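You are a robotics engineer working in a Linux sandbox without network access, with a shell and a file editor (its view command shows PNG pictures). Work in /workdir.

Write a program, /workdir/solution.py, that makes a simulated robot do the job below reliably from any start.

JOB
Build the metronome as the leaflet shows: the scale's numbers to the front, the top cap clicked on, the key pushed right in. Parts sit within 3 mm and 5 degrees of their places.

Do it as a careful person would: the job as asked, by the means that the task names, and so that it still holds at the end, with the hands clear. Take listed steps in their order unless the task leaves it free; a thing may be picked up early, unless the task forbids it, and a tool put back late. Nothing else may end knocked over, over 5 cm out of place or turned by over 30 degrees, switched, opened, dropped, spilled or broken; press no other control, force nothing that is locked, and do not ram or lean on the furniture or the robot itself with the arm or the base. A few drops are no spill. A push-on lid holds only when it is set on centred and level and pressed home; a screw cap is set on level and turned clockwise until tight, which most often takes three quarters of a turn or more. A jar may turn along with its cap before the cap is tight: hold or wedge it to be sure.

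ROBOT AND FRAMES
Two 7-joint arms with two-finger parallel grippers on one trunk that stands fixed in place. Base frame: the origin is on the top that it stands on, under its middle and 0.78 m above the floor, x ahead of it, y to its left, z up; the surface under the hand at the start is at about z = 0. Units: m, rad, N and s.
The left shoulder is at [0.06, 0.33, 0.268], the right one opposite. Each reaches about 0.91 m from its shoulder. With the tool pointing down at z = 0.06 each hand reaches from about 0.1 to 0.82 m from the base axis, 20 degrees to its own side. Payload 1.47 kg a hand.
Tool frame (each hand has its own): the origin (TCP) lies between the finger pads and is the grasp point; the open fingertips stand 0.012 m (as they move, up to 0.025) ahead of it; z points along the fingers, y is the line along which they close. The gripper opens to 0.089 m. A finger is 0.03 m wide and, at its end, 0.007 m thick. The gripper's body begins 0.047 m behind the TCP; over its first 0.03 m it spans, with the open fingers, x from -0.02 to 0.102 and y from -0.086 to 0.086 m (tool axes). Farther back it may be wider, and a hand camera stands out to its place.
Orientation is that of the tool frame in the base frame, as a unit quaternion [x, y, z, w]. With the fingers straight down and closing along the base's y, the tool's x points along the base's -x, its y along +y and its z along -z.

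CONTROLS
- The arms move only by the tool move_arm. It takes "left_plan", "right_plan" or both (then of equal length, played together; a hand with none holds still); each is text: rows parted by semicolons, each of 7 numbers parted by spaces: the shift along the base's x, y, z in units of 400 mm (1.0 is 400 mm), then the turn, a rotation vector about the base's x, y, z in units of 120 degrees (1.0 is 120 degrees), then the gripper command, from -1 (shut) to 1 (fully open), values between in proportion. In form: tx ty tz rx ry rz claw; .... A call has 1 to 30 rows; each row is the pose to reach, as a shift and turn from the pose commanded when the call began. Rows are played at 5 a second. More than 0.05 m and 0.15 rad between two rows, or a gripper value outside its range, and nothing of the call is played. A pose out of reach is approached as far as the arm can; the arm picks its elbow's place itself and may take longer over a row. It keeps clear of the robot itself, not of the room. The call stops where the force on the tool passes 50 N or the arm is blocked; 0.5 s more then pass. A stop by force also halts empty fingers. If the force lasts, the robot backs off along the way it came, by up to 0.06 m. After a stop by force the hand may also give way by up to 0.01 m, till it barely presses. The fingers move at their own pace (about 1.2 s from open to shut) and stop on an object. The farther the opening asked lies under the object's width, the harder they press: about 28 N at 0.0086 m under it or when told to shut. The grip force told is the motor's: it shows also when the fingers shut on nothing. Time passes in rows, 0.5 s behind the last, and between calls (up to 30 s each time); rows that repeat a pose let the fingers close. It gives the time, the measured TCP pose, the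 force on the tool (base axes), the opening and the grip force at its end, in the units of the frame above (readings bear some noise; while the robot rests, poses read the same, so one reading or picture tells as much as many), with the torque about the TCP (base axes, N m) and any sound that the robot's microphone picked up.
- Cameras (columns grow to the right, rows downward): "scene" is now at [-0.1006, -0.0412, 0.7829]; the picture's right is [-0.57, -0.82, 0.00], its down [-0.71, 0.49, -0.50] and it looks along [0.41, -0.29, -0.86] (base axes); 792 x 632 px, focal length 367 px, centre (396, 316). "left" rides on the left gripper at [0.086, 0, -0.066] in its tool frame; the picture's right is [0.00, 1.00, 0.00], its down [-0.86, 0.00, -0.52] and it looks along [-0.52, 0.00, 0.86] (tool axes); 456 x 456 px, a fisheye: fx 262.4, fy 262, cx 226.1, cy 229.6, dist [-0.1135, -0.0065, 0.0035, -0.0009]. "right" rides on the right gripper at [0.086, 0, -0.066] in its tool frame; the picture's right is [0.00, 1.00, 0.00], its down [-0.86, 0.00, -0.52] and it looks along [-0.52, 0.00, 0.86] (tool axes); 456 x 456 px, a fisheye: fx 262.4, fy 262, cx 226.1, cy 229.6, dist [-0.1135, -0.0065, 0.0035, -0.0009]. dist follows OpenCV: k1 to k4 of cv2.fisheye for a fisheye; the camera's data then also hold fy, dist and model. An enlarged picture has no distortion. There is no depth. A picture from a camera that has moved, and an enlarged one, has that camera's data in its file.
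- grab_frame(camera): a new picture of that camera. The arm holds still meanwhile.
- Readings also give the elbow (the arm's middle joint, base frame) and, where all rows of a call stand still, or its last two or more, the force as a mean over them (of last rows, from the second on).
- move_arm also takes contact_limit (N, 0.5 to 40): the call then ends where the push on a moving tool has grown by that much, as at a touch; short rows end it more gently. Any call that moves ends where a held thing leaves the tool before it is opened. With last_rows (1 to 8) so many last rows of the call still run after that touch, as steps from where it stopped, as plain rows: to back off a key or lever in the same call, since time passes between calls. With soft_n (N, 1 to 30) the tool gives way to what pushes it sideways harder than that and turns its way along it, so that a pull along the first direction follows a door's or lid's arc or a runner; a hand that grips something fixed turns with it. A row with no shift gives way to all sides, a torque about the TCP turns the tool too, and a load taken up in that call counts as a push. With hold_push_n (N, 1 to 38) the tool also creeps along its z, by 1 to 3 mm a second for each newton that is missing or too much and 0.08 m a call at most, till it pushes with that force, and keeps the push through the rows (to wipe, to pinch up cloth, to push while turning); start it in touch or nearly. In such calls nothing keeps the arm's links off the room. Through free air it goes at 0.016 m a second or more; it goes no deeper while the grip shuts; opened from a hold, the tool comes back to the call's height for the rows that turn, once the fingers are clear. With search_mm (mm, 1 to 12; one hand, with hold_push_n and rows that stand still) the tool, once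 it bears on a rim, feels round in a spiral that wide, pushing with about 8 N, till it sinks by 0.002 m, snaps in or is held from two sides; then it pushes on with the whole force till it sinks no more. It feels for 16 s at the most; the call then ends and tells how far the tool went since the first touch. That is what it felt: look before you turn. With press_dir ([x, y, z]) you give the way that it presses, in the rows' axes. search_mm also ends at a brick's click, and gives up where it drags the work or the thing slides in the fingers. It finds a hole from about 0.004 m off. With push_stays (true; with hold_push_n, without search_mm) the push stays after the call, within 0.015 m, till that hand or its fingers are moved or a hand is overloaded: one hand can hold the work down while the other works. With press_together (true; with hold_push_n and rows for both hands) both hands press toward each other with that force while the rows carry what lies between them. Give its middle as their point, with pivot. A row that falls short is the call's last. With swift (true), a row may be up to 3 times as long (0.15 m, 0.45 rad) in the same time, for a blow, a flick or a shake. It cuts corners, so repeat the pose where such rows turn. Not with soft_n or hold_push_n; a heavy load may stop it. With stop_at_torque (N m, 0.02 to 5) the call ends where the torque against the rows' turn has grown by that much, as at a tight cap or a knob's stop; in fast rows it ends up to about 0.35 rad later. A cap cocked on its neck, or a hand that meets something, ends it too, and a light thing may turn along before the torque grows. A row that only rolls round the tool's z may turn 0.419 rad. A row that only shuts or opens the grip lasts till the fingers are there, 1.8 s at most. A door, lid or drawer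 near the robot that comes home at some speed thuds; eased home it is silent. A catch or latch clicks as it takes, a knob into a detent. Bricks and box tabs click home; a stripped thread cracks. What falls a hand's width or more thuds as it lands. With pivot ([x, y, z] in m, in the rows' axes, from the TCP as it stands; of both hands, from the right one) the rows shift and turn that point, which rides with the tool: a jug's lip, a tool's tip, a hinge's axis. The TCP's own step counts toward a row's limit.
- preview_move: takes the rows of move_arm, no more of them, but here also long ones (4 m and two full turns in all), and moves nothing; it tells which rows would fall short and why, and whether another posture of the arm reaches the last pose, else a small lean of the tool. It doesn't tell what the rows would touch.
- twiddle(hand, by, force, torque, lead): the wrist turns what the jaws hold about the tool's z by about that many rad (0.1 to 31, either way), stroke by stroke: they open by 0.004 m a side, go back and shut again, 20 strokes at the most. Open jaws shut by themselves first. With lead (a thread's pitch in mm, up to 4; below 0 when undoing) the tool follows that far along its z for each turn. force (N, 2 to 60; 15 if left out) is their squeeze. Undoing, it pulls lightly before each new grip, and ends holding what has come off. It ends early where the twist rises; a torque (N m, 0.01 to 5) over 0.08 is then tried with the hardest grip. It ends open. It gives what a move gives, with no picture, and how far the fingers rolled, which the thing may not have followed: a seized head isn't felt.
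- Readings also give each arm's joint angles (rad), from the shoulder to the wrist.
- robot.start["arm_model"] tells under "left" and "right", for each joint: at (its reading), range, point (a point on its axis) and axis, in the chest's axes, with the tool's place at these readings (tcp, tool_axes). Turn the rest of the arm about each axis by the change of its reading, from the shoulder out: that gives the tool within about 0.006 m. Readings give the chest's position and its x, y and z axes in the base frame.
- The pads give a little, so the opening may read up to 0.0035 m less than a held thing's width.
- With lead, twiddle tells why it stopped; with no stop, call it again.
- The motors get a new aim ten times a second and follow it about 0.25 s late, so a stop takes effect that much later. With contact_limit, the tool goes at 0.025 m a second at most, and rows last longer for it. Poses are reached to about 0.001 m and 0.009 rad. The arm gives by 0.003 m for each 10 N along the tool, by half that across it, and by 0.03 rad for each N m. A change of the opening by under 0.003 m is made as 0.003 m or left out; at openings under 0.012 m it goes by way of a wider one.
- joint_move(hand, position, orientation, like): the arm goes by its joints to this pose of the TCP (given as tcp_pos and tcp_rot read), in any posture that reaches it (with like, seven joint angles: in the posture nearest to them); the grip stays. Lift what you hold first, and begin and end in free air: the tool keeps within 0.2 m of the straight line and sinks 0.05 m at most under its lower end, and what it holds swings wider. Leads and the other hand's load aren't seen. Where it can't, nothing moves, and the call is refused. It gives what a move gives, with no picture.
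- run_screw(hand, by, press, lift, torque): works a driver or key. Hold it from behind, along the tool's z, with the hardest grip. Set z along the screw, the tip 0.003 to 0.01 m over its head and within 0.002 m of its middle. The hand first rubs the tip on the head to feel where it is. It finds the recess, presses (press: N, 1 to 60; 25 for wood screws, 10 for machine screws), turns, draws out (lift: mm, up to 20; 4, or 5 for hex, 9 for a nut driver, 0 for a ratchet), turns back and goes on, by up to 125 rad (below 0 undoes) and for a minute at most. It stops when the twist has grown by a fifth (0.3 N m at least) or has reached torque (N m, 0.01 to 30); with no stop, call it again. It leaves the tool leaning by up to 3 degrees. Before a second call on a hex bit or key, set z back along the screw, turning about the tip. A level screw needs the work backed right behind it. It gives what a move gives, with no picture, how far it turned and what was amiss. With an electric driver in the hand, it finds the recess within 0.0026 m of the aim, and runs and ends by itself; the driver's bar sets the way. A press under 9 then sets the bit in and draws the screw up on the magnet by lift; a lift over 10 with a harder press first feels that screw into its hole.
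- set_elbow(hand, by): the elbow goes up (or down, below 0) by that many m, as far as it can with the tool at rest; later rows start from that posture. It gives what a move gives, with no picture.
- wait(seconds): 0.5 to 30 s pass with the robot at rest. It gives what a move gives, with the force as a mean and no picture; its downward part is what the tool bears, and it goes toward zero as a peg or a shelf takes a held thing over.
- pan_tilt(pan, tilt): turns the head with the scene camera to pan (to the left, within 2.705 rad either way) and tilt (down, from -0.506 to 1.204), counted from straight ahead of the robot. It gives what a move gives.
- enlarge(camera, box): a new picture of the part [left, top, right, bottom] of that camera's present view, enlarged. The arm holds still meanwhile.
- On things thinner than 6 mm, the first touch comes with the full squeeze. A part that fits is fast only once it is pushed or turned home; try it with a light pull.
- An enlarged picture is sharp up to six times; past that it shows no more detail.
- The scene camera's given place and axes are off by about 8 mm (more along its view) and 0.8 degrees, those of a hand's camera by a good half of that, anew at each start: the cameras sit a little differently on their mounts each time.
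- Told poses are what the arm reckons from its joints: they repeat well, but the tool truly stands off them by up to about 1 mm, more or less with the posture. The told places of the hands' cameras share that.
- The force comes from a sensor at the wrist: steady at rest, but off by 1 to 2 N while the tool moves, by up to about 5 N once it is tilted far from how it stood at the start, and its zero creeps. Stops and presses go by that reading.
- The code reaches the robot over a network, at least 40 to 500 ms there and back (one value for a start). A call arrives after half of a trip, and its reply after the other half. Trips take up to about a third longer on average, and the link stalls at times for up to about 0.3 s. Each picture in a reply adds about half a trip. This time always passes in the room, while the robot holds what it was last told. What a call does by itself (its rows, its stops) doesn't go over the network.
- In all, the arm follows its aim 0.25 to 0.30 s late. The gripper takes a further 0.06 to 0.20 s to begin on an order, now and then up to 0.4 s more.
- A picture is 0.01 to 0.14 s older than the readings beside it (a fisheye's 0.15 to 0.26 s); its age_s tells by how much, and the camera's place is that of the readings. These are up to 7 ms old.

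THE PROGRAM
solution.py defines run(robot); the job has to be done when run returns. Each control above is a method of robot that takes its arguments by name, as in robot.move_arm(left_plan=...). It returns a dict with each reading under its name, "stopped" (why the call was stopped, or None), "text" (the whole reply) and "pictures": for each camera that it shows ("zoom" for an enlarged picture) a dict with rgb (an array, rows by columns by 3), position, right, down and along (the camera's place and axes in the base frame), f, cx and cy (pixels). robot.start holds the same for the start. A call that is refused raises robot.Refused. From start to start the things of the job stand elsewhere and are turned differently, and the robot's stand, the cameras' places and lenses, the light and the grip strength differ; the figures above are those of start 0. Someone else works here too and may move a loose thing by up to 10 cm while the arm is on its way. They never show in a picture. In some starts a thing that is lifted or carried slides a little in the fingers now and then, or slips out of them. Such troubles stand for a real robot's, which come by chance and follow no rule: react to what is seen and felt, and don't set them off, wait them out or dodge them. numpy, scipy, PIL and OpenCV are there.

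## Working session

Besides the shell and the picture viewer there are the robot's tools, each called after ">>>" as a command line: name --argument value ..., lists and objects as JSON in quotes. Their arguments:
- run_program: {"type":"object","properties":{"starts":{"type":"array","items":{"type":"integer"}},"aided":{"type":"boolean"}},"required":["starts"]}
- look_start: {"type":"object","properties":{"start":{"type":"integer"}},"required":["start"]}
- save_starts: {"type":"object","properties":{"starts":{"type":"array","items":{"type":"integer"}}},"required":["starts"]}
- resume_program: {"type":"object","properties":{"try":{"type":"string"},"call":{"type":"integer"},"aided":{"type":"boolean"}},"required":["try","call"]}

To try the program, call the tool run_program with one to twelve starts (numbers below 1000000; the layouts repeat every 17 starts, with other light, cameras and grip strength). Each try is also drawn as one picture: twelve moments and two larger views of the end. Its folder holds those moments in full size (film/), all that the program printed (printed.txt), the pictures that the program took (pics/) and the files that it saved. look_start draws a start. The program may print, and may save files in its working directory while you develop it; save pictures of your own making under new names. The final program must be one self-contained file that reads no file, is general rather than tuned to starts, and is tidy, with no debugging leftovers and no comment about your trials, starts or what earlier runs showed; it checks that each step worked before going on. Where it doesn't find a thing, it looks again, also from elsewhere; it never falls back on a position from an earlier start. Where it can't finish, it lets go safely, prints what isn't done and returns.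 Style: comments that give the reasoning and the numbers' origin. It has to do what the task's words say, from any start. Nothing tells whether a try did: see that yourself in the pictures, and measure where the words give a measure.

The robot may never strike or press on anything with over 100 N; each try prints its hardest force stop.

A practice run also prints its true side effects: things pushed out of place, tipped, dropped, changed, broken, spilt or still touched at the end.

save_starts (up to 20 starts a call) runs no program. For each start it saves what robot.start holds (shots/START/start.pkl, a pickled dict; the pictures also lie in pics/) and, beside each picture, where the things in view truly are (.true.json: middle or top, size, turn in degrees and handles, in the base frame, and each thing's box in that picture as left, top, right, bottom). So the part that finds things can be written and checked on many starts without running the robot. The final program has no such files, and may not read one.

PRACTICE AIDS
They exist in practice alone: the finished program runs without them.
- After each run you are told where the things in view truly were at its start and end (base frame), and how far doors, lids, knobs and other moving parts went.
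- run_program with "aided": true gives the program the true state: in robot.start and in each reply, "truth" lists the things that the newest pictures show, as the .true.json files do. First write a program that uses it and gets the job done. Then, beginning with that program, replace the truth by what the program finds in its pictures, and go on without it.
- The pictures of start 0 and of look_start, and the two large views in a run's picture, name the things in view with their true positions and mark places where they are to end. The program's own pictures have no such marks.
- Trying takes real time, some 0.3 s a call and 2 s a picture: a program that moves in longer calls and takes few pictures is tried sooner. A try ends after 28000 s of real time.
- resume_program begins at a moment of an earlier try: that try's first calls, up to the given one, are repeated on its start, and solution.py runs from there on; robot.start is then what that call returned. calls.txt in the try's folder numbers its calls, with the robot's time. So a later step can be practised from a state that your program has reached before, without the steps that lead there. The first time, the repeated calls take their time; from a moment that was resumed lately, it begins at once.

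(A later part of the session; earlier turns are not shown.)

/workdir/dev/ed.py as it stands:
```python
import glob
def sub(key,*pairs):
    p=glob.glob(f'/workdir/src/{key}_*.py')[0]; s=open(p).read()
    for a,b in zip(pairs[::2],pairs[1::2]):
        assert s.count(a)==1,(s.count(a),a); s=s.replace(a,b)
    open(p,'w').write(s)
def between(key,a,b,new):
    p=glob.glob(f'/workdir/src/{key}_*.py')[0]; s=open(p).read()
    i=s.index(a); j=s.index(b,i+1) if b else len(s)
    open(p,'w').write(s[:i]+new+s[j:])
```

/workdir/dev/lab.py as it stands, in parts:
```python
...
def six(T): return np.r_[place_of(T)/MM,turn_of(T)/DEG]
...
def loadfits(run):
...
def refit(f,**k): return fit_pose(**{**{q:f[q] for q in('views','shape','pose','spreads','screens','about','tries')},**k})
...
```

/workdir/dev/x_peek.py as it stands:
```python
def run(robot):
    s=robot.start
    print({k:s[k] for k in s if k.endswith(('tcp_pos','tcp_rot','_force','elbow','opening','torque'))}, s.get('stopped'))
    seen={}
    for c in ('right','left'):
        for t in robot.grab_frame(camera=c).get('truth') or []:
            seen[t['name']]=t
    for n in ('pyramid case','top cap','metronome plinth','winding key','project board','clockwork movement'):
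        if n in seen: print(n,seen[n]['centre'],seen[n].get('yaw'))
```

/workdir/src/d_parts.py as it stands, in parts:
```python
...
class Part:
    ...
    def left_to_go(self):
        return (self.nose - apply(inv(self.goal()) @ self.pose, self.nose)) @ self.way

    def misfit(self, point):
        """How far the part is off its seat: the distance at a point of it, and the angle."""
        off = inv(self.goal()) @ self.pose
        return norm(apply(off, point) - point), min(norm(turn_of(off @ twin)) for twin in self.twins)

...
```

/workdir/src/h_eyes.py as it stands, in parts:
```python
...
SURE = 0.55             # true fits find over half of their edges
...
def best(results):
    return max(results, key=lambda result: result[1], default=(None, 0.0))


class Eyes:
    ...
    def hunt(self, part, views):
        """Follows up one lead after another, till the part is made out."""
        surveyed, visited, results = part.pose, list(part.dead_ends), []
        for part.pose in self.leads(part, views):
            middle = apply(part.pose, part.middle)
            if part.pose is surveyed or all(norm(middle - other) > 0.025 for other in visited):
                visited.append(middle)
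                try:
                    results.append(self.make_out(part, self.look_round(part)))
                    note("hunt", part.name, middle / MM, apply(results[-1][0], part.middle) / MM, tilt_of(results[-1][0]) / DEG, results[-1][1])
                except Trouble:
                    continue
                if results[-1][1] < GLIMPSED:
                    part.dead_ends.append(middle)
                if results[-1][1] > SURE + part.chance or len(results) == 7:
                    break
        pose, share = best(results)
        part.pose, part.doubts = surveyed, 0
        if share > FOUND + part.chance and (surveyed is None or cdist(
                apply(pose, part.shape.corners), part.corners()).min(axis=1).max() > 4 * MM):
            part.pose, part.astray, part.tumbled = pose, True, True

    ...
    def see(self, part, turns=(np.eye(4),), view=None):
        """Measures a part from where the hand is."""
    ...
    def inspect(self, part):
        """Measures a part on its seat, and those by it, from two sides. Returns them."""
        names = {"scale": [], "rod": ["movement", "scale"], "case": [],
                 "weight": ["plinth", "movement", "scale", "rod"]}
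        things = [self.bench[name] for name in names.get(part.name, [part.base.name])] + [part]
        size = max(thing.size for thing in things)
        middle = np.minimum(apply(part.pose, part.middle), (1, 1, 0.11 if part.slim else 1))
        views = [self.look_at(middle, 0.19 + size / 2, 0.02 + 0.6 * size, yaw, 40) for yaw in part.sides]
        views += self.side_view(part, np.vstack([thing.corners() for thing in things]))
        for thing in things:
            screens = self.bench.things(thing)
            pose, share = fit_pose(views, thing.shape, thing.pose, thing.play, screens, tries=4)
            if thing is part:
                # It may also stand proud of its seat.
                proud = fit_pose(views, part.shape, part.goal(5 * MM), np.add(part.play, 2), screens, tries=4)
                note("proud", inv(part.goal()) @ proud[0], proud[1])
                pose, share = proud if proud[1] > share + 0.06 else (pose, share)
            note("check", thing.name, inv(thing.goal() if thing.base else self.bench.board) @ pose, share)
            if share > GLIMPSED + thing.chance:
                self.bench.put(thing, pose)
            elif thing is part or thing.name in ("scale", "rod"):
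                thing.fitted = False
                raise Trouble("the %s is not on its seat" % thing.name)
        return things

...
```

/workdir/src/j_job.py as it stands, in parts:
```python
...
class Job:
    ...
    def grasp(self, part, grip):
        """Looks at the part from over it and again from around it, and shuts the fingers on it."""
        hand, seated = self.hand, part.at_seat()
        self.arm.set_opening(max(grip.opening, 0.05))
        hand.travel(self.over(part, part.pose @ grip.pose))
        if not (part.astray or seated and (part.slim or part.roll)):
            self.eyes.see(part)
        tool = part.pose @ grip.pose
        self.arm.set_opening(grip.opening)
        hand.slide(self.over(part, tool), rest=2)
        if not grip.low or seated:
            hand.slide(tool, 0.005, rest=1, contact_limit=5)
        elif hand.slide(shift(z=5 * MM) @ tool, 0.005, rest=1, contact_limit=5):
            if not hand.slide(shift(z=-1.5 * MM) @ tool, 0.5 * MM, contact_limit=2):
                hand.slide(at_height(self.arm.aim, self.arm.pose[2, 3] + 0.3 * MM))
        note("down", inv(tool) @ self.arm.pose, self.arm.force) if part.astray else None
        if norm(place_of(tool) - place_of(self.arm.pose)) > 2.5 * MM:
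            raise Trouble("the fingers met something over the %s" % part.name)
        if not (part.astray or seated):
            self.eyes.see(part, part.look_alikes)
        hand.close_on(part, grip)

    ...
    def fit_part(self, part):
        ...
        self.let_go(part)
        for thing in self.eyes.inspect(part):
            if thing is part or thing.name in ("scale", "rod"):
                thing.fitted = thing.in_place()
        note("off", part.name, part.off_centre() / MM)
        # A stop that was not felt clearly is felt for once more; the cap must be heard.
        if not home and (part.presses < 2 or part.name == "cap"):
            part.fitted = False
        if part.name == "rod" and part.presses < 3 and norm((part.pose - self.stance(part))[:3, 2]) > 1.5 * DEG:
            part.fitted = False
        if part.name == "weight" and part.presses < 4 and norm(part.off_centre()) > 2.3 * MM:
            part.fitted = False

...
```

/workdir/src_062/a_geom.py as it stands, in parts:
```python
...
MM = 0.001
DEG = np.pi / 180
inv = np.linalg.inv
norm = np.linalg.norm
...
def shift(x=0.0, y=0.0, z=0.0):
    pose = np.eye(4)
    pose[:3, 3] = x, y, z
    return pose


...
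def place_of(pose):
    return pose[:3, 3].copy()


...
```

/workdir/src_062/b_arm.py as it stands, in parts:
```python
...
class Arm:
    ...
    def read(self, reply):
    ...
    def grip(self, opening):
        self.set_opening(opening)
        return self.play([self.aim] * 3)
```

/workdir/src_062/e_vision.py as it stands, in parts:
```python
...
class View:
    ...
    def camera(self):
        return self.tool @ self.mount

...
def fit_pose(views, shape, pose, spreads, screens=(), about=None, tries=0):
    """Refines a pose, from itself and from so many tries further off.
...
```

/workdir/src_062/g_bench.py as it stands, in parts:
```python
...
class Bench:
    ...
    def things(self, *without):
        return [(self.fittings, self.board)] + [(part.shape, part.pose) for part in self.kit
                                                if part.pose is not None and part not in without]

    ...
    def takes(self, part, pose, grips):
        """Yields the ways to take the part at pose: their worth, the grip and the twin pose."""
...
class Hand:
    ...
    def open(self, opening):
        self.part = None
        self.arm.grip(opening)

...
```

```bash
cd /workdir && python - <<'E'
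exec(open('dev/ed.py').read())
sub('h','''                if results[-1][1] > SURE + part.chance or len(results) == 7:
''','''                # The more leads have shown nothing better, the less it takes.
                if best(results)[1] > SURE + part.chance - 0.02 * (len(results) - 1) or len(results) == 7:
''','''            screens = self.bench.things(thing)
            pose, share = fit_pose(views, thing.shape, thing.pose, thing.play, screens, tries=4)
''','''            screens, about = self.bench.things(thing), thing.pose @ shift(*thing.nose)
            pose, share = fit_pose(views, thing.shape, thing.pose, thing.play, screens, about, 4)
''','''                proud = fit_pose(views, part.shape, part.goal(5 * MM), np.add(part.play, 2), screens, tries=4)
''','''                spreads = np.add(part.play, 2 * part.way if part.name == "key" else 2)
                proud = fit_pose(views, part.shape, part.goal(5 * MM), spreads, screens, about, 4)
''')
sub('j','''            self.eyes.see(part)
        tool = part.pose @ grip.pose
''','''            self.eyes.see(part)
        if seated and part.name == "key" and part.misfit(part.nose)[1] > 3 * DEG:
            part.pose = part.goal(part.left_to_go())    # the fingers set it straight as they shut
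        tool = part.pose @ grip.pose
''','''        if part.name == "rod" and part.presses < 3''','''        if part.name == "key" and home and part.left_to_go() < 1.5 * MM:
            part.presses = 1        # should it be taken again, it needs no harder push
        if part.name == "rod" and part.presses < 3''')
E
cat > /tmp/t4.py <<'E'
exec(open('/workdir/dev/lab.py').read())
for r in ['068_start3002','068_start3007','068_start1023','068_start1031','068_start1048','068_start1001']:
    F=[f for f in loadfits(r) if f['name']=='key' and f['tries']==4 and len(f['views'])==2 and f['about'] is None]
    for a,b in list(zip(F[::2],F[1::2]))[:4]:
        goal=b['pose']@shift(y=0.005); about=a['pose']@shift(y=0.036)
        p,s=refit(a,about=about); q,t=refit(b,about=about,spreads=np.add(a['spreads'],(0,2,0,0,0,0)))
        print(r,a['call'],six(inv(goal)@a['out'][0]),'%.2f'%a['out'][1],'|',six(inv(goal)@p),'%.2f'%s,'|',six(inv(goal)@q),'%.2f'%t)
E
python /tmp/t4.py
```

```text
068_start3002 443 [-0.02  0.18  0.32 -0.63 -0.41 -0.57] 0.47 | [-0.07 -0.03  0.53 -0.65 -0.31 -0.16] 0.48 | [-0.02 -0.01  0.51 -0.62 -0.3  -0.25] 0.48
068_start3002 493 [ 0.08 -1.06 -0.46  1.01 -1.39 -0.79] 0.44 | [-0.02 -0.69 -1.11  1.28 -0.75 -0.52] 0.49 | [-0.01 -0.72 -1.1   1.27 -0.77 -0.55] 0.49
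068_start3002 550 [-0.46 -3.9  -0.15  0.32 -1.26  0.28] 0.39 | [-0.79 -0.83 -1.25  1.51 -1.78 -1.48] 0.42 | [-0.42 -3.6  -0.51  0.57 -0.75 -0.29] 0.38
068_start3002 618 [-1.18 -1.67 -0.26  0.77  0.78 -1.49] 0.40 | [-1.34 -1.23 -0.66  0.78  0.79 -1.47] 0.42 | [-1.26 -1.28 -0.61  0.75  0.8  -1.57] 0.42
068_start3007 646 [-1.11 -1.33 -0.26  0.52 -0.58 -1.22] 0.42 | [-1.25 -1.15 -0.53  0.59 -0.27 -1.12] 0.43 | [-1.28 -1.17 -0.5   0.58 -0.3  -1.04] 0.43
068_start1023 666 [-0.06 -0.96 -0.21  0.58 -0.31 -0.49] 0.47 | [-0.16 -1.02 -0.38  0.42 -0.17 -0.35] 0.46 | [-0.14 -1.07 -0.33  0.47 -0.16 -0.39] 0.46
068_start1031 429 [ 0.22  0.7   0.11 -0.51  1.99 -1.46] 0.49 | [-0.25  0.8   0.2  -0.37  2.85 -0.97] 0.50 | [-0.28  0.8   0.25 -0.3   3.   -0.88] 0.50
068_start1031 479 [-0.53 -0.67 -0.11 -0.02  1.18 -0.19] 0.49 | [-0.49 -0.7  -0.06 -0.01  1.19 -0.25] 0.49 | [-0.42 -0.87  0.1  -0.12  1.16 -0.27] 0.48
068_start1048 395 [-0.07  0.17  0.05  0.06  0.48 -0.9 ] 0.49 | [-0.41  0.26  0.01  0.09  0.71 -0.62] 0.49 | [-0.34  0.18 -0.    0.01  0.83 -0.59] 0.49
068_start1048 448 [ 0.52 -0.83 -0.21  0.38  1.08 -0.52] 0.46 | [ 0.33 -0.65 -0.46  0.5   1.1  -0.29] 0.47 | [ 0.35 -0.81 -0.32  0.37  0.96 -0.22] 0.46
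068_start1001 355 [-0.9  -0.53 -0.29  0.25  0.42 -1.77] 0.49 | [-1.16 -0.45 -0.41  0.34  0.62 -1.37] 0.49 | [-1.12 -0.49 -0.35  0.34  0.68 -1.44] 0.50
```

```bash
cd /workdir && python - <<'E'
exec(open('dev/ed.py').read())
sub('h','''                # It may also stand proud of its seat.
                spreads = np.add(part.play, 2 * part.way if part.name == "key" else 2)
''','''                # It may also stand proud of its seat, and then askew unless a hole guides it.
                spreads = np.add(part.play, 0 if part.name == "key" else 2)
''')
import pickle,glob
for d in sorted(glob.glob('/workdir/runs/0[456]*/log.pkl')):
    L=pickle.load(open(d,'rb')); R=[]
    for i,c in enumerate(L):
        for t in c[2].get('truth',[]) or []:
            if t['name']=='winding key' and c[0]=='enlarge' and 0.04<t['centre'][2]<0.05:
                r=(t['centre'][2],t['yaw'],t.get('tilt'),t.get('foot_top_z'))
                if not R or R[-1][1:]!=r: R.append((i,*r))
    if R: print(d.split('/')[3],R[-3:] if '3002' not in d else R[:4])
E
```

```text
046_start147 [(239, 0.046, -90.0, 0, [0.034, 0.059]), (288, 0.047, -92.0, 1, [0.034, 0.059])]
046_start232 [(333, 0.047, -91.0, 1, [0.035, 0.06]), (386, 0.047, -92.0, 2, [0.034, 0.059])]
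046_start261 [(291, 0.047, -90.0, 1, [0.034, 0.059]), (334, 0.047, -91.0, 1, [0.035, 0.059])]
046_start266 [(296, 0.047, -90.0, 1, [0.035, 0.059]), (297, 0.047, -91.0, 1, [0.035, 0.059]), (340, 0.047, -92.0, 1, [0.035, 0.059])]
046_start326 [(242, 0.047, -90.0, 1, [0.035, 0.06]), (283, 0.047, -91.0, 1, [0.034, 0.059])]
046_start37 [(335, 0.047, -91.0, 2, [0.034, 0.059]), (375, 0.046, -91.0, 3, [0.033, 0.059])]
046_start419 [(276, 0.047, -90.0, 0, [0.035, 0.059]), (327, 0.047, -91.0, 1, [0.035, 0.059])]
046_start572 [(263, 0.047, -90.0, 1, [0.035, 0.059]), (312, 0.047, -91.0, 2, [0.035, 0.059])]
048_start1001 [(266, 0.046, -91.0, 0, [0.034, 0.059]), (310, 0.047, -91.0, 0, [0.034, 0.059])]
048_start1004 [(255, 0.048, -90.0, 1, [0.036, 0.06]), (297, 0.047, -91.0, 1, [0.035, 0.059])]
048_start1012 [(252, 0.048, -91.0, 1, [0.036, 0.06]), (299, 0.047, -92.0, 1, [0.035, 0.059])]
048_start1013 [(310, 0.047, -90.0, 1, [0.035, 0.06]), (350, 0.047, -92.0, 1, [0.035, 0.059])]
048_start1014 [(259, 0.046, -91.0, 0, [0.034, 0.059]), (260, 0.047, -91.0, 0, [0.034, 0.059]), (303, 0.046, -91.0, 1, [0.034, 0.059])]
048_start1015 [(278, 0.048, -90.0, 1, [0.036, 0.06]), (329, 0.047, -91.0, 1, [0.034, 0.059])]
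048_start1016 [(266, 0.048, -91.0, 1, [0.036, 0.06]), (311, 0.047, -92.0, 2, [0.035, 0.059])]
049_start1001 [(351, 0.046, -90.0, 11, [0.028, 0.065])]
049_start1010 [(513, 0.046, -89.0, 0, [0.034, 0.058]), (555, 0.046, -91.0, 1, [0.033, 0.059])]
049_start1023 [(660, 0.041, -89.0, 87, [0.038, 0.044]), (666, 0.046, -90.0, 92, [0.041, 0.051])]
049_start1031 [(458, 0.045, -89.0, 93, [0.041, 0.048]), (500, 0.046, -90.0, 58, [0.037, 0.056]), (512, 0.045, -94.0, 79, [0.038, 0.052])]
049_start1048 [(449, 0.045, -95.0, 110, [0.037, 0.054]), (467, 0.045, -95.0, 105, [0.037, 0.053]), (485, 0.045, -95.0, 104, [0.037, 0.053])]
050_start1001 [(314, 0.048, -89.0, 92, [0.045, 0.051]), (356, 0.047, -91.0, 57, [0.038, 0.056]), (406, 0.047, -90.0, 0, [0.035, 0.059])]
050_start1004 [(303, 0.047, -91.0, 10, [0.028, 0.065]), (310, 0.047, -90.0, 1, [0.035, 0.06]), (349, 0.047, -91.0, 1, [0.035, 0.059])]
050_start1010 [(616, 0.047, -92.0, 10, [0.029, 0.065]), (623, 0.047, -90.0, 1, [0.034, 0.059]), (662, 0.047, -92.0, 1, [0.035, 0.059])]
050_start1023 [(311, 0.048, -89.0, 87, [0.044, 0.051]), (351, 0.047, -91.0, 53, [0.038, 0.056]), (398, 0.046, -92.0, 2, [0.033, 0.059])]
050_start1031 [(396, 0.048, -91.0, 90, [0.045, 0.051]), (439, 0.047, -90.0, 126, [0.038, 0.056]), (484, 0.047, -90.0, 179, [0.034, 0.059])]
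050_start1048 [(287, 0.047, -89.0, 1, [0.035, 0.059]), (329, 0.047, -91.0, 1, [0.034, 0.059])]
052_start2010 [(280, 0.044, -91.0, 3, [0.031, 0.058]), (281, 0.044, -91.0, 3, [0.03, 0.058]), (329, 0.046, -92.0, 1, [0.033, 0.059])]
052_start2013 [(303, 0.045, -91.0, 4, [0.03, 0.059]), (352, 0.047, -92.0, 2, [0.034, 0.059])]
066_start3007 [(5, 0.048, -91.0, 2, [0.035, 0.061])]
067_start3007 [(5, 0.048, -91.0, 2, [0.035, 0.061]), (29, 0.048, -90.0, 2, [0.035, 0.061])]
068_start1001 [(310, 0.047, -90.0, 0, [0.035, 0.059]), (353, 0.046, -92.0, 1, [0.034, 0.059])]
068_start1023 [(607, 0.047, 1.0, 10, [0.028, 0.065]), (620, 0.047, -90.0, 1, [0.035, 0.06]), (664, 0.047, -91.0, 1, [0.035, 0.059])]
068_start1031 [(385, 0.048, -91.0, 90, [0.045, 0.051]), (427, 0.047, -91.0, 126, [0.038, 0.056]), (477, 0.047, -90.0, 179, [0.034, 0.059])]
068_start1048 [(350, 0.048, -91.0, 86, [0.044, 0.052]), (393, 0.047, -91.0, 122, [0.038, 0.056]), (446, 0.046, -90.0, 178, [0.033, 0.059])]
068_start3002 [(340, 0.041, -84.0, 91, [0.038, 0.044]), (394, 0.048, -89.0, 87, [0.045, 0.052]), (441, 0.047, -91.0, 123, [0.038, 0.056]), (491, 0.046, -90.0, 177, [0.032, 0.059])]
068_start3007 [(592, 0.047, -91.0, 0, [0.035, 0.059]), (644, 0.046, -92.0, 2, [0.033, 0.059])]
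```

```bash
cd /workdir && cat > /tmp/t5.py <<'E'
exec(open('/workdir/dev/lab.py').read())
rng=np.random.default_rng(1); A=[];B=[]
for r in ['068_start3002','068_start3007','068_start1023','068_start1031','048_start1012','046_start37','046_start232','052_start2013']:
    f=[f for f in loadfits(r) if f['name']=='plinth' and f['tries']==6][0]
    v=f['views'][0]; T=f['out'][0]; ax=v.camera[:3,:3]; o=[]
    for dz in (-26,-18,18,26):
        d=ax@np.r_[rng.normal(0,7,2),dz]*MM
        p,s=refit(f,pose=shift(*d)@T)
        R=[refit(f,pose=shift(*d+k*MM*ax[:,2])@T) for k in (-15,15)]+[(p,s)]; q,t=best(R)
        o.append('%.0f(%.2f)/%.0f(%.2f)'%(norm(place_of(p-T))/MM,s,norm(place_of(q-T))/MM,t))
    print(r,'%.2f'%f['out'][1],o)
E
python /tmp/t5.py; cat runs/0[3456]*/notes.txt | grep " side " | sort -u | tr -d '[]' | awk '{print $3,$4,$5,$9}' | python -c "
import sys,numpy as np
a=np.loadtxt(sys.stdin); print(len(a),a.mean(0),a.std(0),a.min(0),a.max(0))"
```

```text
068_start3002 0.53 ['2(0.53)/1(0.53)', '1(0.53)/1(0.53)', '0(0.53)/1(0.53)', '1(0.53)/0(0.53)']
068_start3007 0.55 ['2(0.55)/2(0.55)', '2(0.55)/1(0.55)', '1(0.55)/0(0.55)', '1(0.55)/0(0.55)']
068_start1023 0.55 ['1(0.55)/0(0.55)', '0(0.55)/0(0.56)', '1(0.56)/1(0.56)', '1(0.55)/1(0.56)']
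068_start1031 0.50 ['2(0.51)/2(0.51)', '2(0.51)/2(0.51)', '1(0.50)/0(0.51)', '1(0.50)/0(0.51)']
048_start1012 0.51 ['3(0.51)/2(0.52)', '2(0.52)/1(0.52)', '2(0.52)/1(0.52)', '2(0.52)/1(0.52)']
046_start37 0.59 ['1(0.59)/1(0.59)', '1(0.59)/1(0.59)', '1(0.59)/0(0.59)', '1(0.59)/1(0.59)']
046_start232 0.55 ['2(0.56)/1(0.57)', '1(0.57)/1(0.57)', '0(0.56)/0(0.56)', '1(0.56)/0(0.56)']
052_start2013 0.60 ['2(0.61)/1(0.61)', '1(0.61)/1(0.61)', '0(0.60)/1(0.60)', '1(0.60)/0(0.60)']
84 [-0.78571429  1.54880952  1.1797619   0.55130952] [5.55556655 4.42416239 5.07279813 0.03315834] [-15.    -8.3   -9.6    0.47] [18.8  11.7  11.6   0.63]
```

```bash
cd /workdir && rm -rf src_068 && cp -r src src_068 && python dev/final.py && cp solution.py dev/final_d.py && python -c "import solution"
```

```text
2150 lines; longest 119 ; over 120: 0
```

>>> run_program --starts '[3012,3013,3014,3015,3016,3017,3018,3019,3020,3021,3022,3023]'

```text
start 3012: the program ran to its end; ended at 855 s after 435 calls; force stops 0; side effects: none; picture: runs/069_start3012/film.png
truly, at the start (base frame, m): clockwork movement middle [0.269, -0.115, 0.028], turned -158.0 degrees; tempo scale middle [0.309, -0.275, 0.083], turned -90.0 degrees; pendulum rod middle [0.302, -0.203, 0.086], turned -90.0 degrees; sliding weight middle [0.211, -0.181, 0.016], turned -33.0 degrees; pyramid case middle [0.252, -0.557, 0.1], turned -114.0 degrees; winding key middle [0.211, -0.701, 0.022], turned -90.0 degrees; top cap middle [0.297, -0.695, 0.022], turned -90.0 degrees; rechargeable battery middle [0.557, 0.081, 0.547], turned -86.0 degrees; mug middle [0.588, -0.219, 0.588], turned -95.0 degrees; desk calculator seven button middle [0.545, -0.354, 0.561], slid to -0.0 (shut 0.0, open 0.003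); bench lamp middle [0.501, -0.09, 0.228], turned -90.0 degrees; desk calculator eight button middle [0.571, -0.352, 0.561], slid to -0.0 (shut 0.0, open 0.003); desk calculator four button middle [0.546, -0.38, 0.561], slid to -0.0 (shut 0.0, open 0.003); silver bangle middle [0.28, -0.92, 0.006], turned 0.0 degrees; desk calculator nine button middle [0.597, -0.351, 0.561], slid to -0.0 (shut 0.0, open 0.003); desk calculator middle [0.585, -0.37, 0.549], turned 3.0 degrees
truly, at the end (base frame, m): clockwork movement middle [0.258, -0.407, 0.044], turned -92.0 degrees; tempo scale middle [0.256, -0.407, 0.127], turned -92.0 degrees; pendulum rod middle [0.238, -0.408, 0.115], turned -106.0 degrees; sliding weight middle [0.238, -0.408, 0.135], turned 65.0 degrees; pyramid case middle [0.259, -0.407, 0.116], turned -90.0 degrees; winding key middle [0.255, -0.451, 0.048], turned -91.0 degrees; top cap middle [0.247, -0.407, 0.219], turned -90.0 degrees; rechargeable battery middle [0.557, 0.081, 0.547], turned -86.0 degrees; ultrasonic cleaner lid middle [0.497, -0.76, 0.124], turned to -0.0 degrees (shut 0.0, open 100.0); ultrasonic cleaner start button middle [0.407, -0.82, 0.048], slid to -0.0 (shut 0.0, open 0.003); ultrasonic cleaner middle [0.478, -0.76, 0.06], turned -90.0 degrees; leaflet middle [0.45, -0.41, 0.154], turned -90.0 degrees; metronome plinth middle [0.26, -0.408, 0.023], turned -90.0 degrees; battery tester middle [0.591, -0.026, 0.563], turned -8.0 degrees; cell phone middle [0.588, -0.05, 0.545], turned -90.0 degrees; project board middle [0.259, -0.409, 0.019], turned -90.0 degrees
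truly, parts that move: desk calculator seven button slides from 0 (shut) to 3 (open) mm: -0 at the start, -0 to -0 on the way, -0 at the end; desk calculator eight button slides from 0 (shut) to 3 (open) mm: -0 at the start, -0 to -0 on the way, -0 at the end; desk calculator four button slides from 0 (shut) to 3 (open) mm: -0 at the start, -0 to -0 on the way, -0 at the end; desk calculator nine button slides from 0 (shut) to 3 (open) mm: -0 at the start, -0 to -0 on the way, -0 at the end; ultrasonic cleaner start button slides from 0 (shut) to 3 (open) mm: -0 at the start, -0 to -0 on the way, -0 at the end; ultrasonic cleaner lid turns from 0 (shut) to 100 (open) degrees: -0 at the start, -0 to -0 on the way, -0 at the end; desk calculator one button slides from 0 (shut) to 3 (open) mm: -0 at the start, -0 to -0 on the way, -0 at the end; desk calculator clear button slides from 0 (shut) to 3 (open) mm: -0 at the start, -0 to -0 on the way, -0 at the end
The metronome is built.

start 3013: the program ran to its end; ended at 1050 s after 478 calls; force stops 0; side effects: none; picture: runs/069_start3013/film.png
truly, at the start (base frame, m): clockwork movement middle [0.219, -0.022, 0.028], turned 157.0 degrees; tempo scale middle [0.309, -0.175, 0.083], turned -90.0 degrees; pendulum rod middle [0.302, -0.103, 0.086], turned -90.0 degrees; sliding weight middle [0.252, -0.09, 0.016], turned -81.0 degrees; pyramid case middle [0.271, -0.485, 0.1], turned -96.0 degrees; winding key middle [0.211, -0.601, 0.022], turned -90.0 degrees; top cap middle [0.296, -0.595, 0.022], turned -90.0 degrees; cell phone middle [0.581, 0.018, 0.545], turned -73.0 degrees; battery tester middle [0.577, 0.042, 0.563], turned 9.0 degrees; mug middle [0.588, -0.119, 0.588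], turned -95.0 degrees; desk calculator seven button middle [0.546, -0.265, 0.561], slid to -0.0 (shut 0.0, open 0.003); rechargeable battery middle [0.566, 0.128, 0.547], turned -91.0 degrees; desk calculator eight button middle [0.572, -0.26, 0.561], slid to -0.0 (shut 0.0, open 0.003); desk calculator four button middle [0.551, -0.29, 0.561], slid to -0.0 (shut 0.0, open 0.003); desk calculator nine button middle [0.597, -0.255, 0.561], slid to -0.0 (shut 0.0, open 0.003); desk calculator middle [0.588, -0.275, 0.549], turned 11.0 degrees
truly, at the end (base frame, m): clockwork movement middle [0.258, -0.309, 0.044], turned -90.0 degrees; tempo scale middle [0.256, -0.309, 0.127], turned -89.0 degrees; pendulum rod middle [0.242, -0.308, 0.115], turned 159.0 degrees; sliding weight middle [0.243, -0.307, 0.135], turned 126.0 degrees; pyramid case middle [0.26, -0.309, 0.116], turned -90.0 degrees; winding key middle [0.257, -0.353, 0.046], turned -87.0 degrees; top cap middle [0.248, -0.309, 0.219], turned -90.0 degrees; ultrasonic cleaner lid middle [0.497, -0.66, 0.124], turned to -0.0 degrees (shut 0.0, open 100.0); rechargeable battery middle [0.566, 0.128, 0.547], turned -91.0 degrees; ultrasonic cleaner start button middle [0.407, -0.72, 0.048], slid to -0.0 (shut 0.0, open 0.003); ultrasonic cleaner middle [0.478, -0.66, 0.06], turned -90.0 degrees; leaflet middle [0.45, -0.31, 0.154], turned -90.0 degrees; metronome plinth middle [0.26, -0.308, 0.023], turned -90.0 degrees; battery tester middle [0.577, 0.042, 0.563], turned 9.0 degrees; project board middle [0.259, -0.309, 0.019], turned -90.0 degrees; battery tester contact spring middle [0.561, 0.01, 0.574], slid to -0.0 (shut 0.0, open 0.002)
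truly, parts that move: desk calculator seven button slides from 0 (shut) to 3 (open) mm: -0 at the start, -0 to -0 on the way, -0 at the end; desk calculator eight button slides from 0 (shut) to 3 (open) mm: -0 at the start, -0 to -0 on the way, -0 at the end; desk calculator four button slides from 0 (shut) to 3 (open) mm: -0 at the start, -0 to -0 on the way, -0 at the end; desk calculator nine button slides from 0 (shut) to 3 (open) mm: -0 at the start, -0 to -0 on the way, -0 at the end; desk calculator five button slides from 0 (shut) to 3 (open) mm: -0 at the start, -0 to -0 on the way, -0 at the end; ultrasonic cleaner start button slides from 0 (shut) to 3 (open) mm: -0 at the start, -0 to -0 on the way, -0 at the end; ultrasonic cleaner lid turns from 0 (shut) to 100 (open) degrees: -0 at the start, -0 to -0 on the way, -0 at the end; desk calculator one button slides from 0 (shut) to 3 (open) mm: -0 at the start, -0 to -0 on the way, -0 at the end
Trying again: the movement is not where it was.
Trying again: the arm was stopped on its way.
The metronome is built.

start 3014: the program ran to its end; ended at 788 s after 393 calls; force stops 0; side effects: none; picture: runs/069_start3014/film.png
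truly, at the start (base frame, m): clockwork movement middle [0.261, -0.143, 0.028], turned -140.0 degrees; tempo scale middle [0.309, -0.275, 0.083], turned -90.0 degrees; pendulum rod middle [0.302, -0.203, 0.086], turned -90.0 degrees; sliding weight middle [0.205, -0.295, 0.016], turned 172.0 degrees; pyramid case middle [0.207, -0.569, 0.1], turned 20.0 degrees; winding key middle [0.211, -0.701, 0.022], turned -90.0 degrees; top cap middle [0.315, -0.69, 0.022], turned 83.0 degrees; bench lamp middle [0.501, -0.09, 0.228], turned -90.0 degrees; counting coin bank middle [0.56, 0.13, 0.055], turned -90.0 degrees; bench lamp plug middle [0.688, 0.0, 0.15], turned -90.0 degrees; coin middle [0.413, 0.114, 0.005], turned -141.0 degrees; bench lamp switch middle [0.573, -0.137, 0.022], slid to -0.0 (shut 0.0, open 0.002); coin middle [0.422, 0.137, 0.005], turned 8.0 degrees; coin middle [0.388, 0.123, 0.005], turned -71.0 degrees; bench lamp cord middle [0.648, -0.022, 0.033]; coin middle [0.446, 0.146, 0.005], turned 160.0 degrees
truly, at the end (base frame, m): clockwork movement middle [0.258, -0.409, 0.044], turned -92.0 degrees; tempo scale middle [0.256, -0.409, 0.127], turned -92.0 degrees; pendulum rod middle [0.238, -0.41, 0.115], turned -105.0 degrees; sliding weight middle [0.238, -0.41, 0.135], turned -24.0 degrees; pyramid case middle [0.258, -0.408, 0.116], turned -90.0 degrees; winding key middle [0.255, -0.453, 0.046], turned -90.0 degrees; top cap middle [0.246, -0.408, 0.219], turned -90.0 degrees; ultrasonic cleaner lid middle [0.497, -0.76, 0.124], turned to -0.0 degrees (shut 0.0, open 100.0); ultrasonic cleaner start button middle [0.407, -0.82, 0.048], slid to -0.0 (shut 0.0, open 0.003); ultrasonic cleaner middle [0.478, -0.76, 0.06], turned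 -90.0 degrees; leaflet middle [0.45, -0.41, 0.154], turned -90.0 degrees; metronome plinth middle [0.26, -0.41, 0.023], turned -90.0 degrees; battery tester middle [0.587, -0.042, 0.563], turned -4.0 degrees; project board middle [0.259, -0.41, 0.019], turned -90.0 degrees; cell phone middle [0.586, -0.065, 0.545], turned -86.0 degrees; silver bangle middle [0.28, -0.92, 0.006], turned 0.0 degrees
truly, parts that move: bench lamp switch slides from 0 (shut) to 2 (open) mm: -0 at the start, -0 to -0 on the way, -0 at the end; ultrasonic cleaner start button slides from 0 (shut) to 3 (open) mm: -0 at the start, -0 to -0 on the way, -0 at the end; ultrasonic cleaner lid turns from 0 (shut) to 100 (open) degrees: -0 at the start, -0 to -0 on the way, -0 at the end; desk calculator seven button slides from 0 (shut) to 3 (open) mm: -0 at the start, -0 to -0 on the way, -0 at the end; desk calculator four button slides from 0 (shut) to 3 (open) mm: -0 at the start, -0 to -0 on the way, -0 at the end; desk calculator eight button slides from 0 (shut) to 3 (open) mm: -0 at the start, -0 to -0 on the way, -0 at the end; desk calculator nine button slides from 0 (shut) to 3 (open) mm: -0 at the start, -0 to -0 on the way, -0 at the end
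Trying again: the movement is not where it was.
The metronome is built.

start 3015: the program ran to its end; ended at 824 s after 408 calls; force stops 0; side effects: none; picture: runs/069_start3015/film.png
truly, at the start (base frame, m): clockwork movement middle [0.233, -0.176, 0.028], turned -55.0 degrees; tempo scale middle [0.309, -0.175, 0.083], turned -90.0 degrees; pendulum rod middle [0.302, -0.103, 0.086], turned -90.0 degrees; sliding weight middle [0.285, -0.066, 0.016], turned 147.0 degrees; pyramid case middle [0.272, -0.485, 0.1], turned -96.0 degrees; winding key middle [0.212, -0.601, 0.022], turned -90.0 degrees; top cap middle [0.294, -0.609, 0.022], turned 99.0 degrees; battery tester middle [0.589, 0.068, 0.563], turned -2.0 degrees; rechargeable battery middle [0.54, 0.168, 0.547], turned -50.0 degrees; mug middle [0.588, -0.119, 0.588], turned -95.0 degrees; rechargeable battery middle [0.649, 0.145, 0.547], turned -119.0 degrees; desk calculator seven button middle [0.546, -0.265, 0.561], slid to -0.0 (shut 0.0, open 0.003); desk calculator eight button middle [0.572, -0.26, 0.561], slid to -0.0 (shut 0.0, open 0.003); desk calculator nine button middle [0.597, -0.255, 0.561], slid to -0.0 (shut 0.0, open 0.003); desk calculator four button middle [0.551, -0.29, 0.561], slid to -0.0 (shut 0.0, open 0.003); desk calculator middle [0.588, -0.275, 0.549], turned 11.0 degrees
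truly, at the end (base frame, m): clockwork movement middle [0.258, -0.308, 0.044], turned -92.0 degrees; tempo scale middle [0.256, -0.308, 0.127], turned -92.0 degrees; pendulum rod middle [0.24, -0.31, 0.115], turned -104.0 degrees; sliding weight middle [0.239, -0.31, 0.135], turned 59.0 degrees; pyramid case middle [0.259, -0.308, 0.116], turned -90.0 degrees; winding key middle [0.255, -0.352, 0.046], turned -92.0 degrees; top cap middle [0.247, -0.308, 0.219], turned 90.0 degrees; rechargeable battery middle [0.54, 0.168, 0.547], turned -50.0 degrees; ultrasonic cleaner lid middle [0.497, -0.66, 0.124], turned to -0.0 degrees (shut 0.0, open 100.0); ultrasonic cleaner start button middle [0.407, -0.72, 0.048], slid to -0.0 (shut 0.0, open 0.003); ultrasonic cleaner middle [0.478, -0.66, 0.06], turned -90.0 degrees; leaflet middle [0.45, -0.31, 0.154], turned -90.0 degrees; metronome plinth middle [0.26, -0.309, 0.023], turned -90.0 degrees; battery tester middle [0.589, 0.068, 0.563], turned -2.0 degrees; project board middle [0.259, -0.31, 0.019], turned -90.0 degrees; cell phone middle [0.588, 0.044, 0.545], turned -85.0 degrees
truly, parts that move: desk calculator seven button slides from 0 (shut) to 3 (open) mm: -0 at the start, -0 to -0 on the way, -0 at the end; desk calculator eight button slides from 0 (shut) to 3 (open) mm: -0 at the start, -0 to -0 on the way, -0 at the end; desk calculator nine button slides from 0 (shut) to 3 (open) mm: -0 at the start, -0 to -0 on the way, -0 at the end; desk calculator four button slides from 0 (shut) to 3 (open) mm: -0 at the start, -0 to -0 on the way, -0 at the end; ultrasonic cleaner start button slides from 0 (shut) to 3 (open) mm: -0 at the start, -0 to -0 on the way, -0 at the end; ultrasonic cleaner lid turns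 from 0 (shut) to 100 (open) degrees: -0 at the start, -0 to -0 on the way, -0 at the end; desk calculator one button slides from 0 (shut) to 3 (open) mm: -0 at the start, -0 to -0 on the way, -0 at the end; desk calculator clear button slides from 0 (shut) to 3 (open) mm: -0 at the start, -0 to -0 on the way, -0 at the end
The metronome is built.

start 3016: the program ran to its end; ended at 930 s after 423 calls; force stops 0; side effects: none; picture: runs/069_start3016/film.png
truly, at the start (base frame, m): clockwork movement middle [0.22, -0.185, 0.028], turned -82.0 degrees; tempo scale middle [0.309, -0.175, 0.083], turned -90.0 degrees; pendulum rod middle [0.302, -0.103, 0.086], turned -90.0 degrees; sliding weight middle [0.312, -0.214, 0.016], turned -173.0 degrees; pyramid case middle [0.216, -0.479, 0.1], turned 80.0 degrees; winding key middle [0.211, -0.601, 0.022], turned -90.0 degrees; top cap middle [0.296, -0.595, 0.022], turned -90.0 degrees; battery tester middle [0.587, 0.049, 0.563], turned 2.0 degrees; rechargeable battery middle [0.562, 0.127, 0.547], turned -75.0 degrees; mug middle [0.588, -0.119, 0.588], turned -95.0 degrees; desk calculator seven button middle [0.546, -0.265, 0.561], slid to -0.0 (shut 0.0, open 0.003); desk calculator eight button middle [0.572, -0.26, 0.561], slid to -0.0 (shut 0.0, open 0.003); desk calculator nine button middle [0.597, -0.255, 0.561], slid to -0.0 (shut 0.0, open 0.003); desk calculator four button middle [0.551, -0.29, 0.561], slid to -0.0 (shut 0.0, open 0.003); desk calculator middle [0.588, -0.275, 0.549], turned 11.0 degrees; desk calculator five button middle [0.577, -0.285, 0.561], slid to -0.0 (shut 0.0, open 0.003)
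truly, at the end (base frame, m): clockwork movement middle [0.258, -0.308, 0.044], turned -92.0 degrees; tempo scale middle [0.256, -0.307, 0.127], turned -92.0 degrees; pendulum rod middle [0.24, -0.309, 0.115], turned -106.0 degrees; sliding weight middle [0.239, -0.31, 0.135], turned -11.0 degrees; pyramid case middle [0.259, -0.308, 0.116], turned -90.0 degrees; winding key middle [0.255, -0.352, 0.047], turned -91.0 degrees; top cap middle [0.246, -0.308, 0.219], turned -90.0 degrees; ultrasonic cleaner lid middle [0.497, -0.66, 0.124], turned to -0.0 degrees (shut 0.0, open 100.0); rechargeable battery middle [0.562, 0.127, 0.547], turned -75.0 degrees; ultrasonic cleaner start button middle [0.407, -0.72, 0.048], slid to -0.0 (shut 0.0, open 0.003); ultrasonic cleaner middle [0.478, -0.66, 0.06], turned -90.0 degrees; leaflet middle [0.45, -0.31, 0.154], turned -90.0 degrees; metronome plinth middle [0.26, -0.309, 0.023], turned -90.0 degrees; project board middle [0.259, -0.31, 0.019], turned -90.0 degrees; battery tester middle [0.587, 0.049, 0.563], turned 2.0 degrees; silver bangle middle [0.28, -0.82, 0.006], turned 0.0 degrees
truly, parts that move: desk calculator seven button slides from 0 (shut) to 3 (open) mm: -0 at the start, -0 to -0 on the way, -0 at the end; desk calculator eight button slides from 0 (shut) to 3 (open) mm: -0 at the start, -0 to -0 on the way, -0 at the end; desk calculator nine button slides from 0 (shut) to 3 (open) mm: -0 at the start, -0 to -0 on the way, -0 at the end; desk calculator four button slides from 0 (shut) to 3 (open) mm: -0 at the start, -0 to -0 on the way, -0 at the end; desk calculator five button slides from 0 (shut) to 3 (open) mm: -0 at the start, -0 to -0 on the way, -0 at the end; ultrasonic cleaner start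 button slides from 0 (shut) to 3 (open) mm: -0 at the start, -0 to -0 on the way, -0 at the end; ultrasonic cleaner lid turns from 0 (shut) to 100 (open) degrees: -0 at the start, -0 to -0 on the way, -0 at the end; desk calculator one button slides from 0 (shut) to 3 (open) mm: -0 at the start, -0 to -0 on the way, -0 at the end
Trying again: the arm was stopped on its way.
The metronome is built.

start 3017: the program ran to its end; ended at 1677 s after 688 calls; force stops 0; side effects: none; picture: runs/069_start3017/film.png
truly, at the start (base frame, m): clockwork movement middle [0.21, -0.2, 0.028], turned 169.0 degrees; tempo scale middle [0.309, -0.175, 0.083], turned -90.0 degrees; pendulum rod middle [0.302, -0.103, 0.086], turned -90.0 degrees; sliding weight middle [0.217, -0.03, 0.016], turned -82.0 degrees; pyramid case middle [0.228, -0.455, 0.1], turned -114.0 degrees; winding key middle [0.211, -0.601, 0.022], turned -90.0 degrees; top cap middle [0.28, -0.606, 0.022], turned -49.0 degrees; mug middle [0.588, -0.119, 0.588], turned -95.0 degrees; silver bangle middle [0.28, -0.82, 0.006], turned 0.0 degrees; desk calculator middle [0.594, -0.278, 0.549], turned 6.0 degrees; bench lamp middle [0.501, 0.01, 0.228], turned -90.0 degrees; ultrasonic cleaner start button middle [0.407, -0.72, 0.048], slid to -0.0 (shut 0.0, open 0.003); running medal middle [0.36, -0.83, 0.003], turned 0.0 degrees
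truly, at the end (base frame, m): clockwork movement middle [0.258, -0.309, 0.044], turned -92.0 degrees; tempo scale middle [0.256, -0.308, 0.127], turned -90.0 degrees; pendulum rod middle [0.24, -0.311, 0.115], turned -107.0 degrees; sliding weight middle [0.24, -0.312, 0.135], turned 136.0 degrees; pyramid case middle [0.26, -0.309, 0.116], turned -91.0 degrees; winding key middle [0.255, -0.353, 0.047], turned -91.0 degrees; top cap middle [0.247, -0.309, 0.219], turned 90.0 degrees; ultrasonic cleaner lid middle [0.497, -0.66, 0.124], turned to -0.0 degrees (shut 0.0, open 100.0); ultrasonic cleaner start button middle [0.407, -0.72, 0.048], slid to -0.0 (shut 0.0, open 0.003); ultrasonic cleaner middle [0.478, -0.66, 0.06], turned -90.0 degrees; leaflet middle [0.45, -0.31, 0.154], turned -90.0 degrees; metronome plinth middle [0.26, -0.31, 0.023], turned -90.0 degrees; project board middle [0.259, -0.31, 0.019], turned -90.0 degrees; silver bangle middle [0.28, -0.82, 0.006], turned 0.0 degrees; battery tester middle [0.595, 0.034, 0.563], turned 2.0 degrees; battery tester contact spring middle [0.575, 0.005, 0.574], slid to -0.0 (shut 0.0, open 0.002)
truly, parts that move: ultrasonic cleaner start button slides from 0 (shut) to 3 (open) mm: -0 at the start, -0 to -0 on the way, -0 at the end; ultrasonic cleaner lid turns from 0 (shut) to 100 (open) degrees: -0 at the start, -0 to -0 on the way, -0 at the end; bench lamp switch slides from 0 (shut) to 2 (open) mm: -0 at the start, -0 to -0 on the way, -0 at the end; battery tester contact spring slides from 0 (shut) to 2 (open) mm: -0 at the start, -0 to -0 on the way, -0 at the end
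Trying again: the weight slipped out of the fingers.
Trying again: the hand can't get at the weight.
Trying again: the arm was stopped on its way.
Trying again: the weight slipped out of the fingers.
Trying again: the weight slipped out of the fingers.
The metronome is built.

start 3018: the program ran to its end; ended at 637 s after 344 calls; force stops 0; side effects: none; picture: runs/069_start3018/film.png
truly, at the start (base frame, m): clockwork movement middle [0.256, -0.204, 0.028], turned -174.0 degrees; tempo scale middle [0.309, -0.175, 0.083], turned -90.0 degrees; pendulum rod middle [0.302, -0.103, 0.086], turned -90.0 degrees; sliding weight middle [0.197, -0.015, 0.016], turned 99.0 degrees; pyramid case middle [0.272, -0.485, 0.1], turned -96.0 degrees; winding key middle [0.212, -0.601, 0.022], turned -90.0 degrees; top cap middle [0.297, -0.595, 0.022], turned -90.0 degrees; mug middle [0.588, -0.119, 0.588], turned -95.0 degrees; rechargeable battery middle [0.576, 0.157, 0.547], turned -87.0 degrees; silver bangle middle [0.28, -0.82, 0.006], turned 0.0 degrees; desk calculator seven button middle [0.559, -0.268, 0.561], slid to -0.0 (shut 0.0, open 0.003); desk calculator eight button middle [0.585, -0.265, 0.561], slid to -0.0 (shut 0.0, open 0.003); desk calculator four button middle [0.562, -0.294, 0.561], slid to -0.0 (shut 0.0, open 0.003); desk calculator nine button middle [0.611, -0.263, 0.561], slid to -0.0 (shut 0.0, open 0.003); desk calculator middle [0.6, -0.282, 0.549], turned 5.0 degrees; bench lamp middle [0.501, 0.01, 0.228], turned -90.0 degrees
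truly, at the end (base frame, m): clockwork movement middle [0.258, -0.308, 0.044], turned -92.0 degrees; tempo scale middle [0.256, -0.308, 0.127], turned -91.0 degrees; pendulum rod middle [0.24, -0.31, 0.115], turned -105.0 degrees; sliding weight middle [0.239, -0.31, 0.135], turned 34.0 degrees; pyramid case middle [0.259, -0.308, 0.116], turned -90.0 degrees; winding key middle [0.255, -0.352, 0.047], turned -90.0 degrees; top cap middle [0.247, -0.308, 0.219], turned -90.0 degrees; ultrasonic cleaner lid middle [0.497, -0.66, 0.124], turned to -0.0 degrees (shut 0.0, open 100.0); ultrasonic cleaner start button middle [0.407, -0.72, 0.048], slid to -0.0 (shut 0.0, open 0.003); rechargeable battery middle [0.576, 0.157, 0.547], turned -87.0 degrees; ultrasonic cleaner middle [0.478, -0.66, 0.06], turned -90.0 degrees; leaflet middle [0.45, -0.31, 0.154], turned -90.0 degrees; metronome plinth middle [0.26, -0.309, 0.023], turned -90.0 degrees; battery tester middle [0.584, 0.068, 0.563], turned 12.0 degrees; battery tester contact spring middle [0.569, 0.036, 0.574], slid to -0.0 (shut 0.0, open 0.002); cell phone middle [0.589, 0.045, 0.545], turned -71.0 degrees
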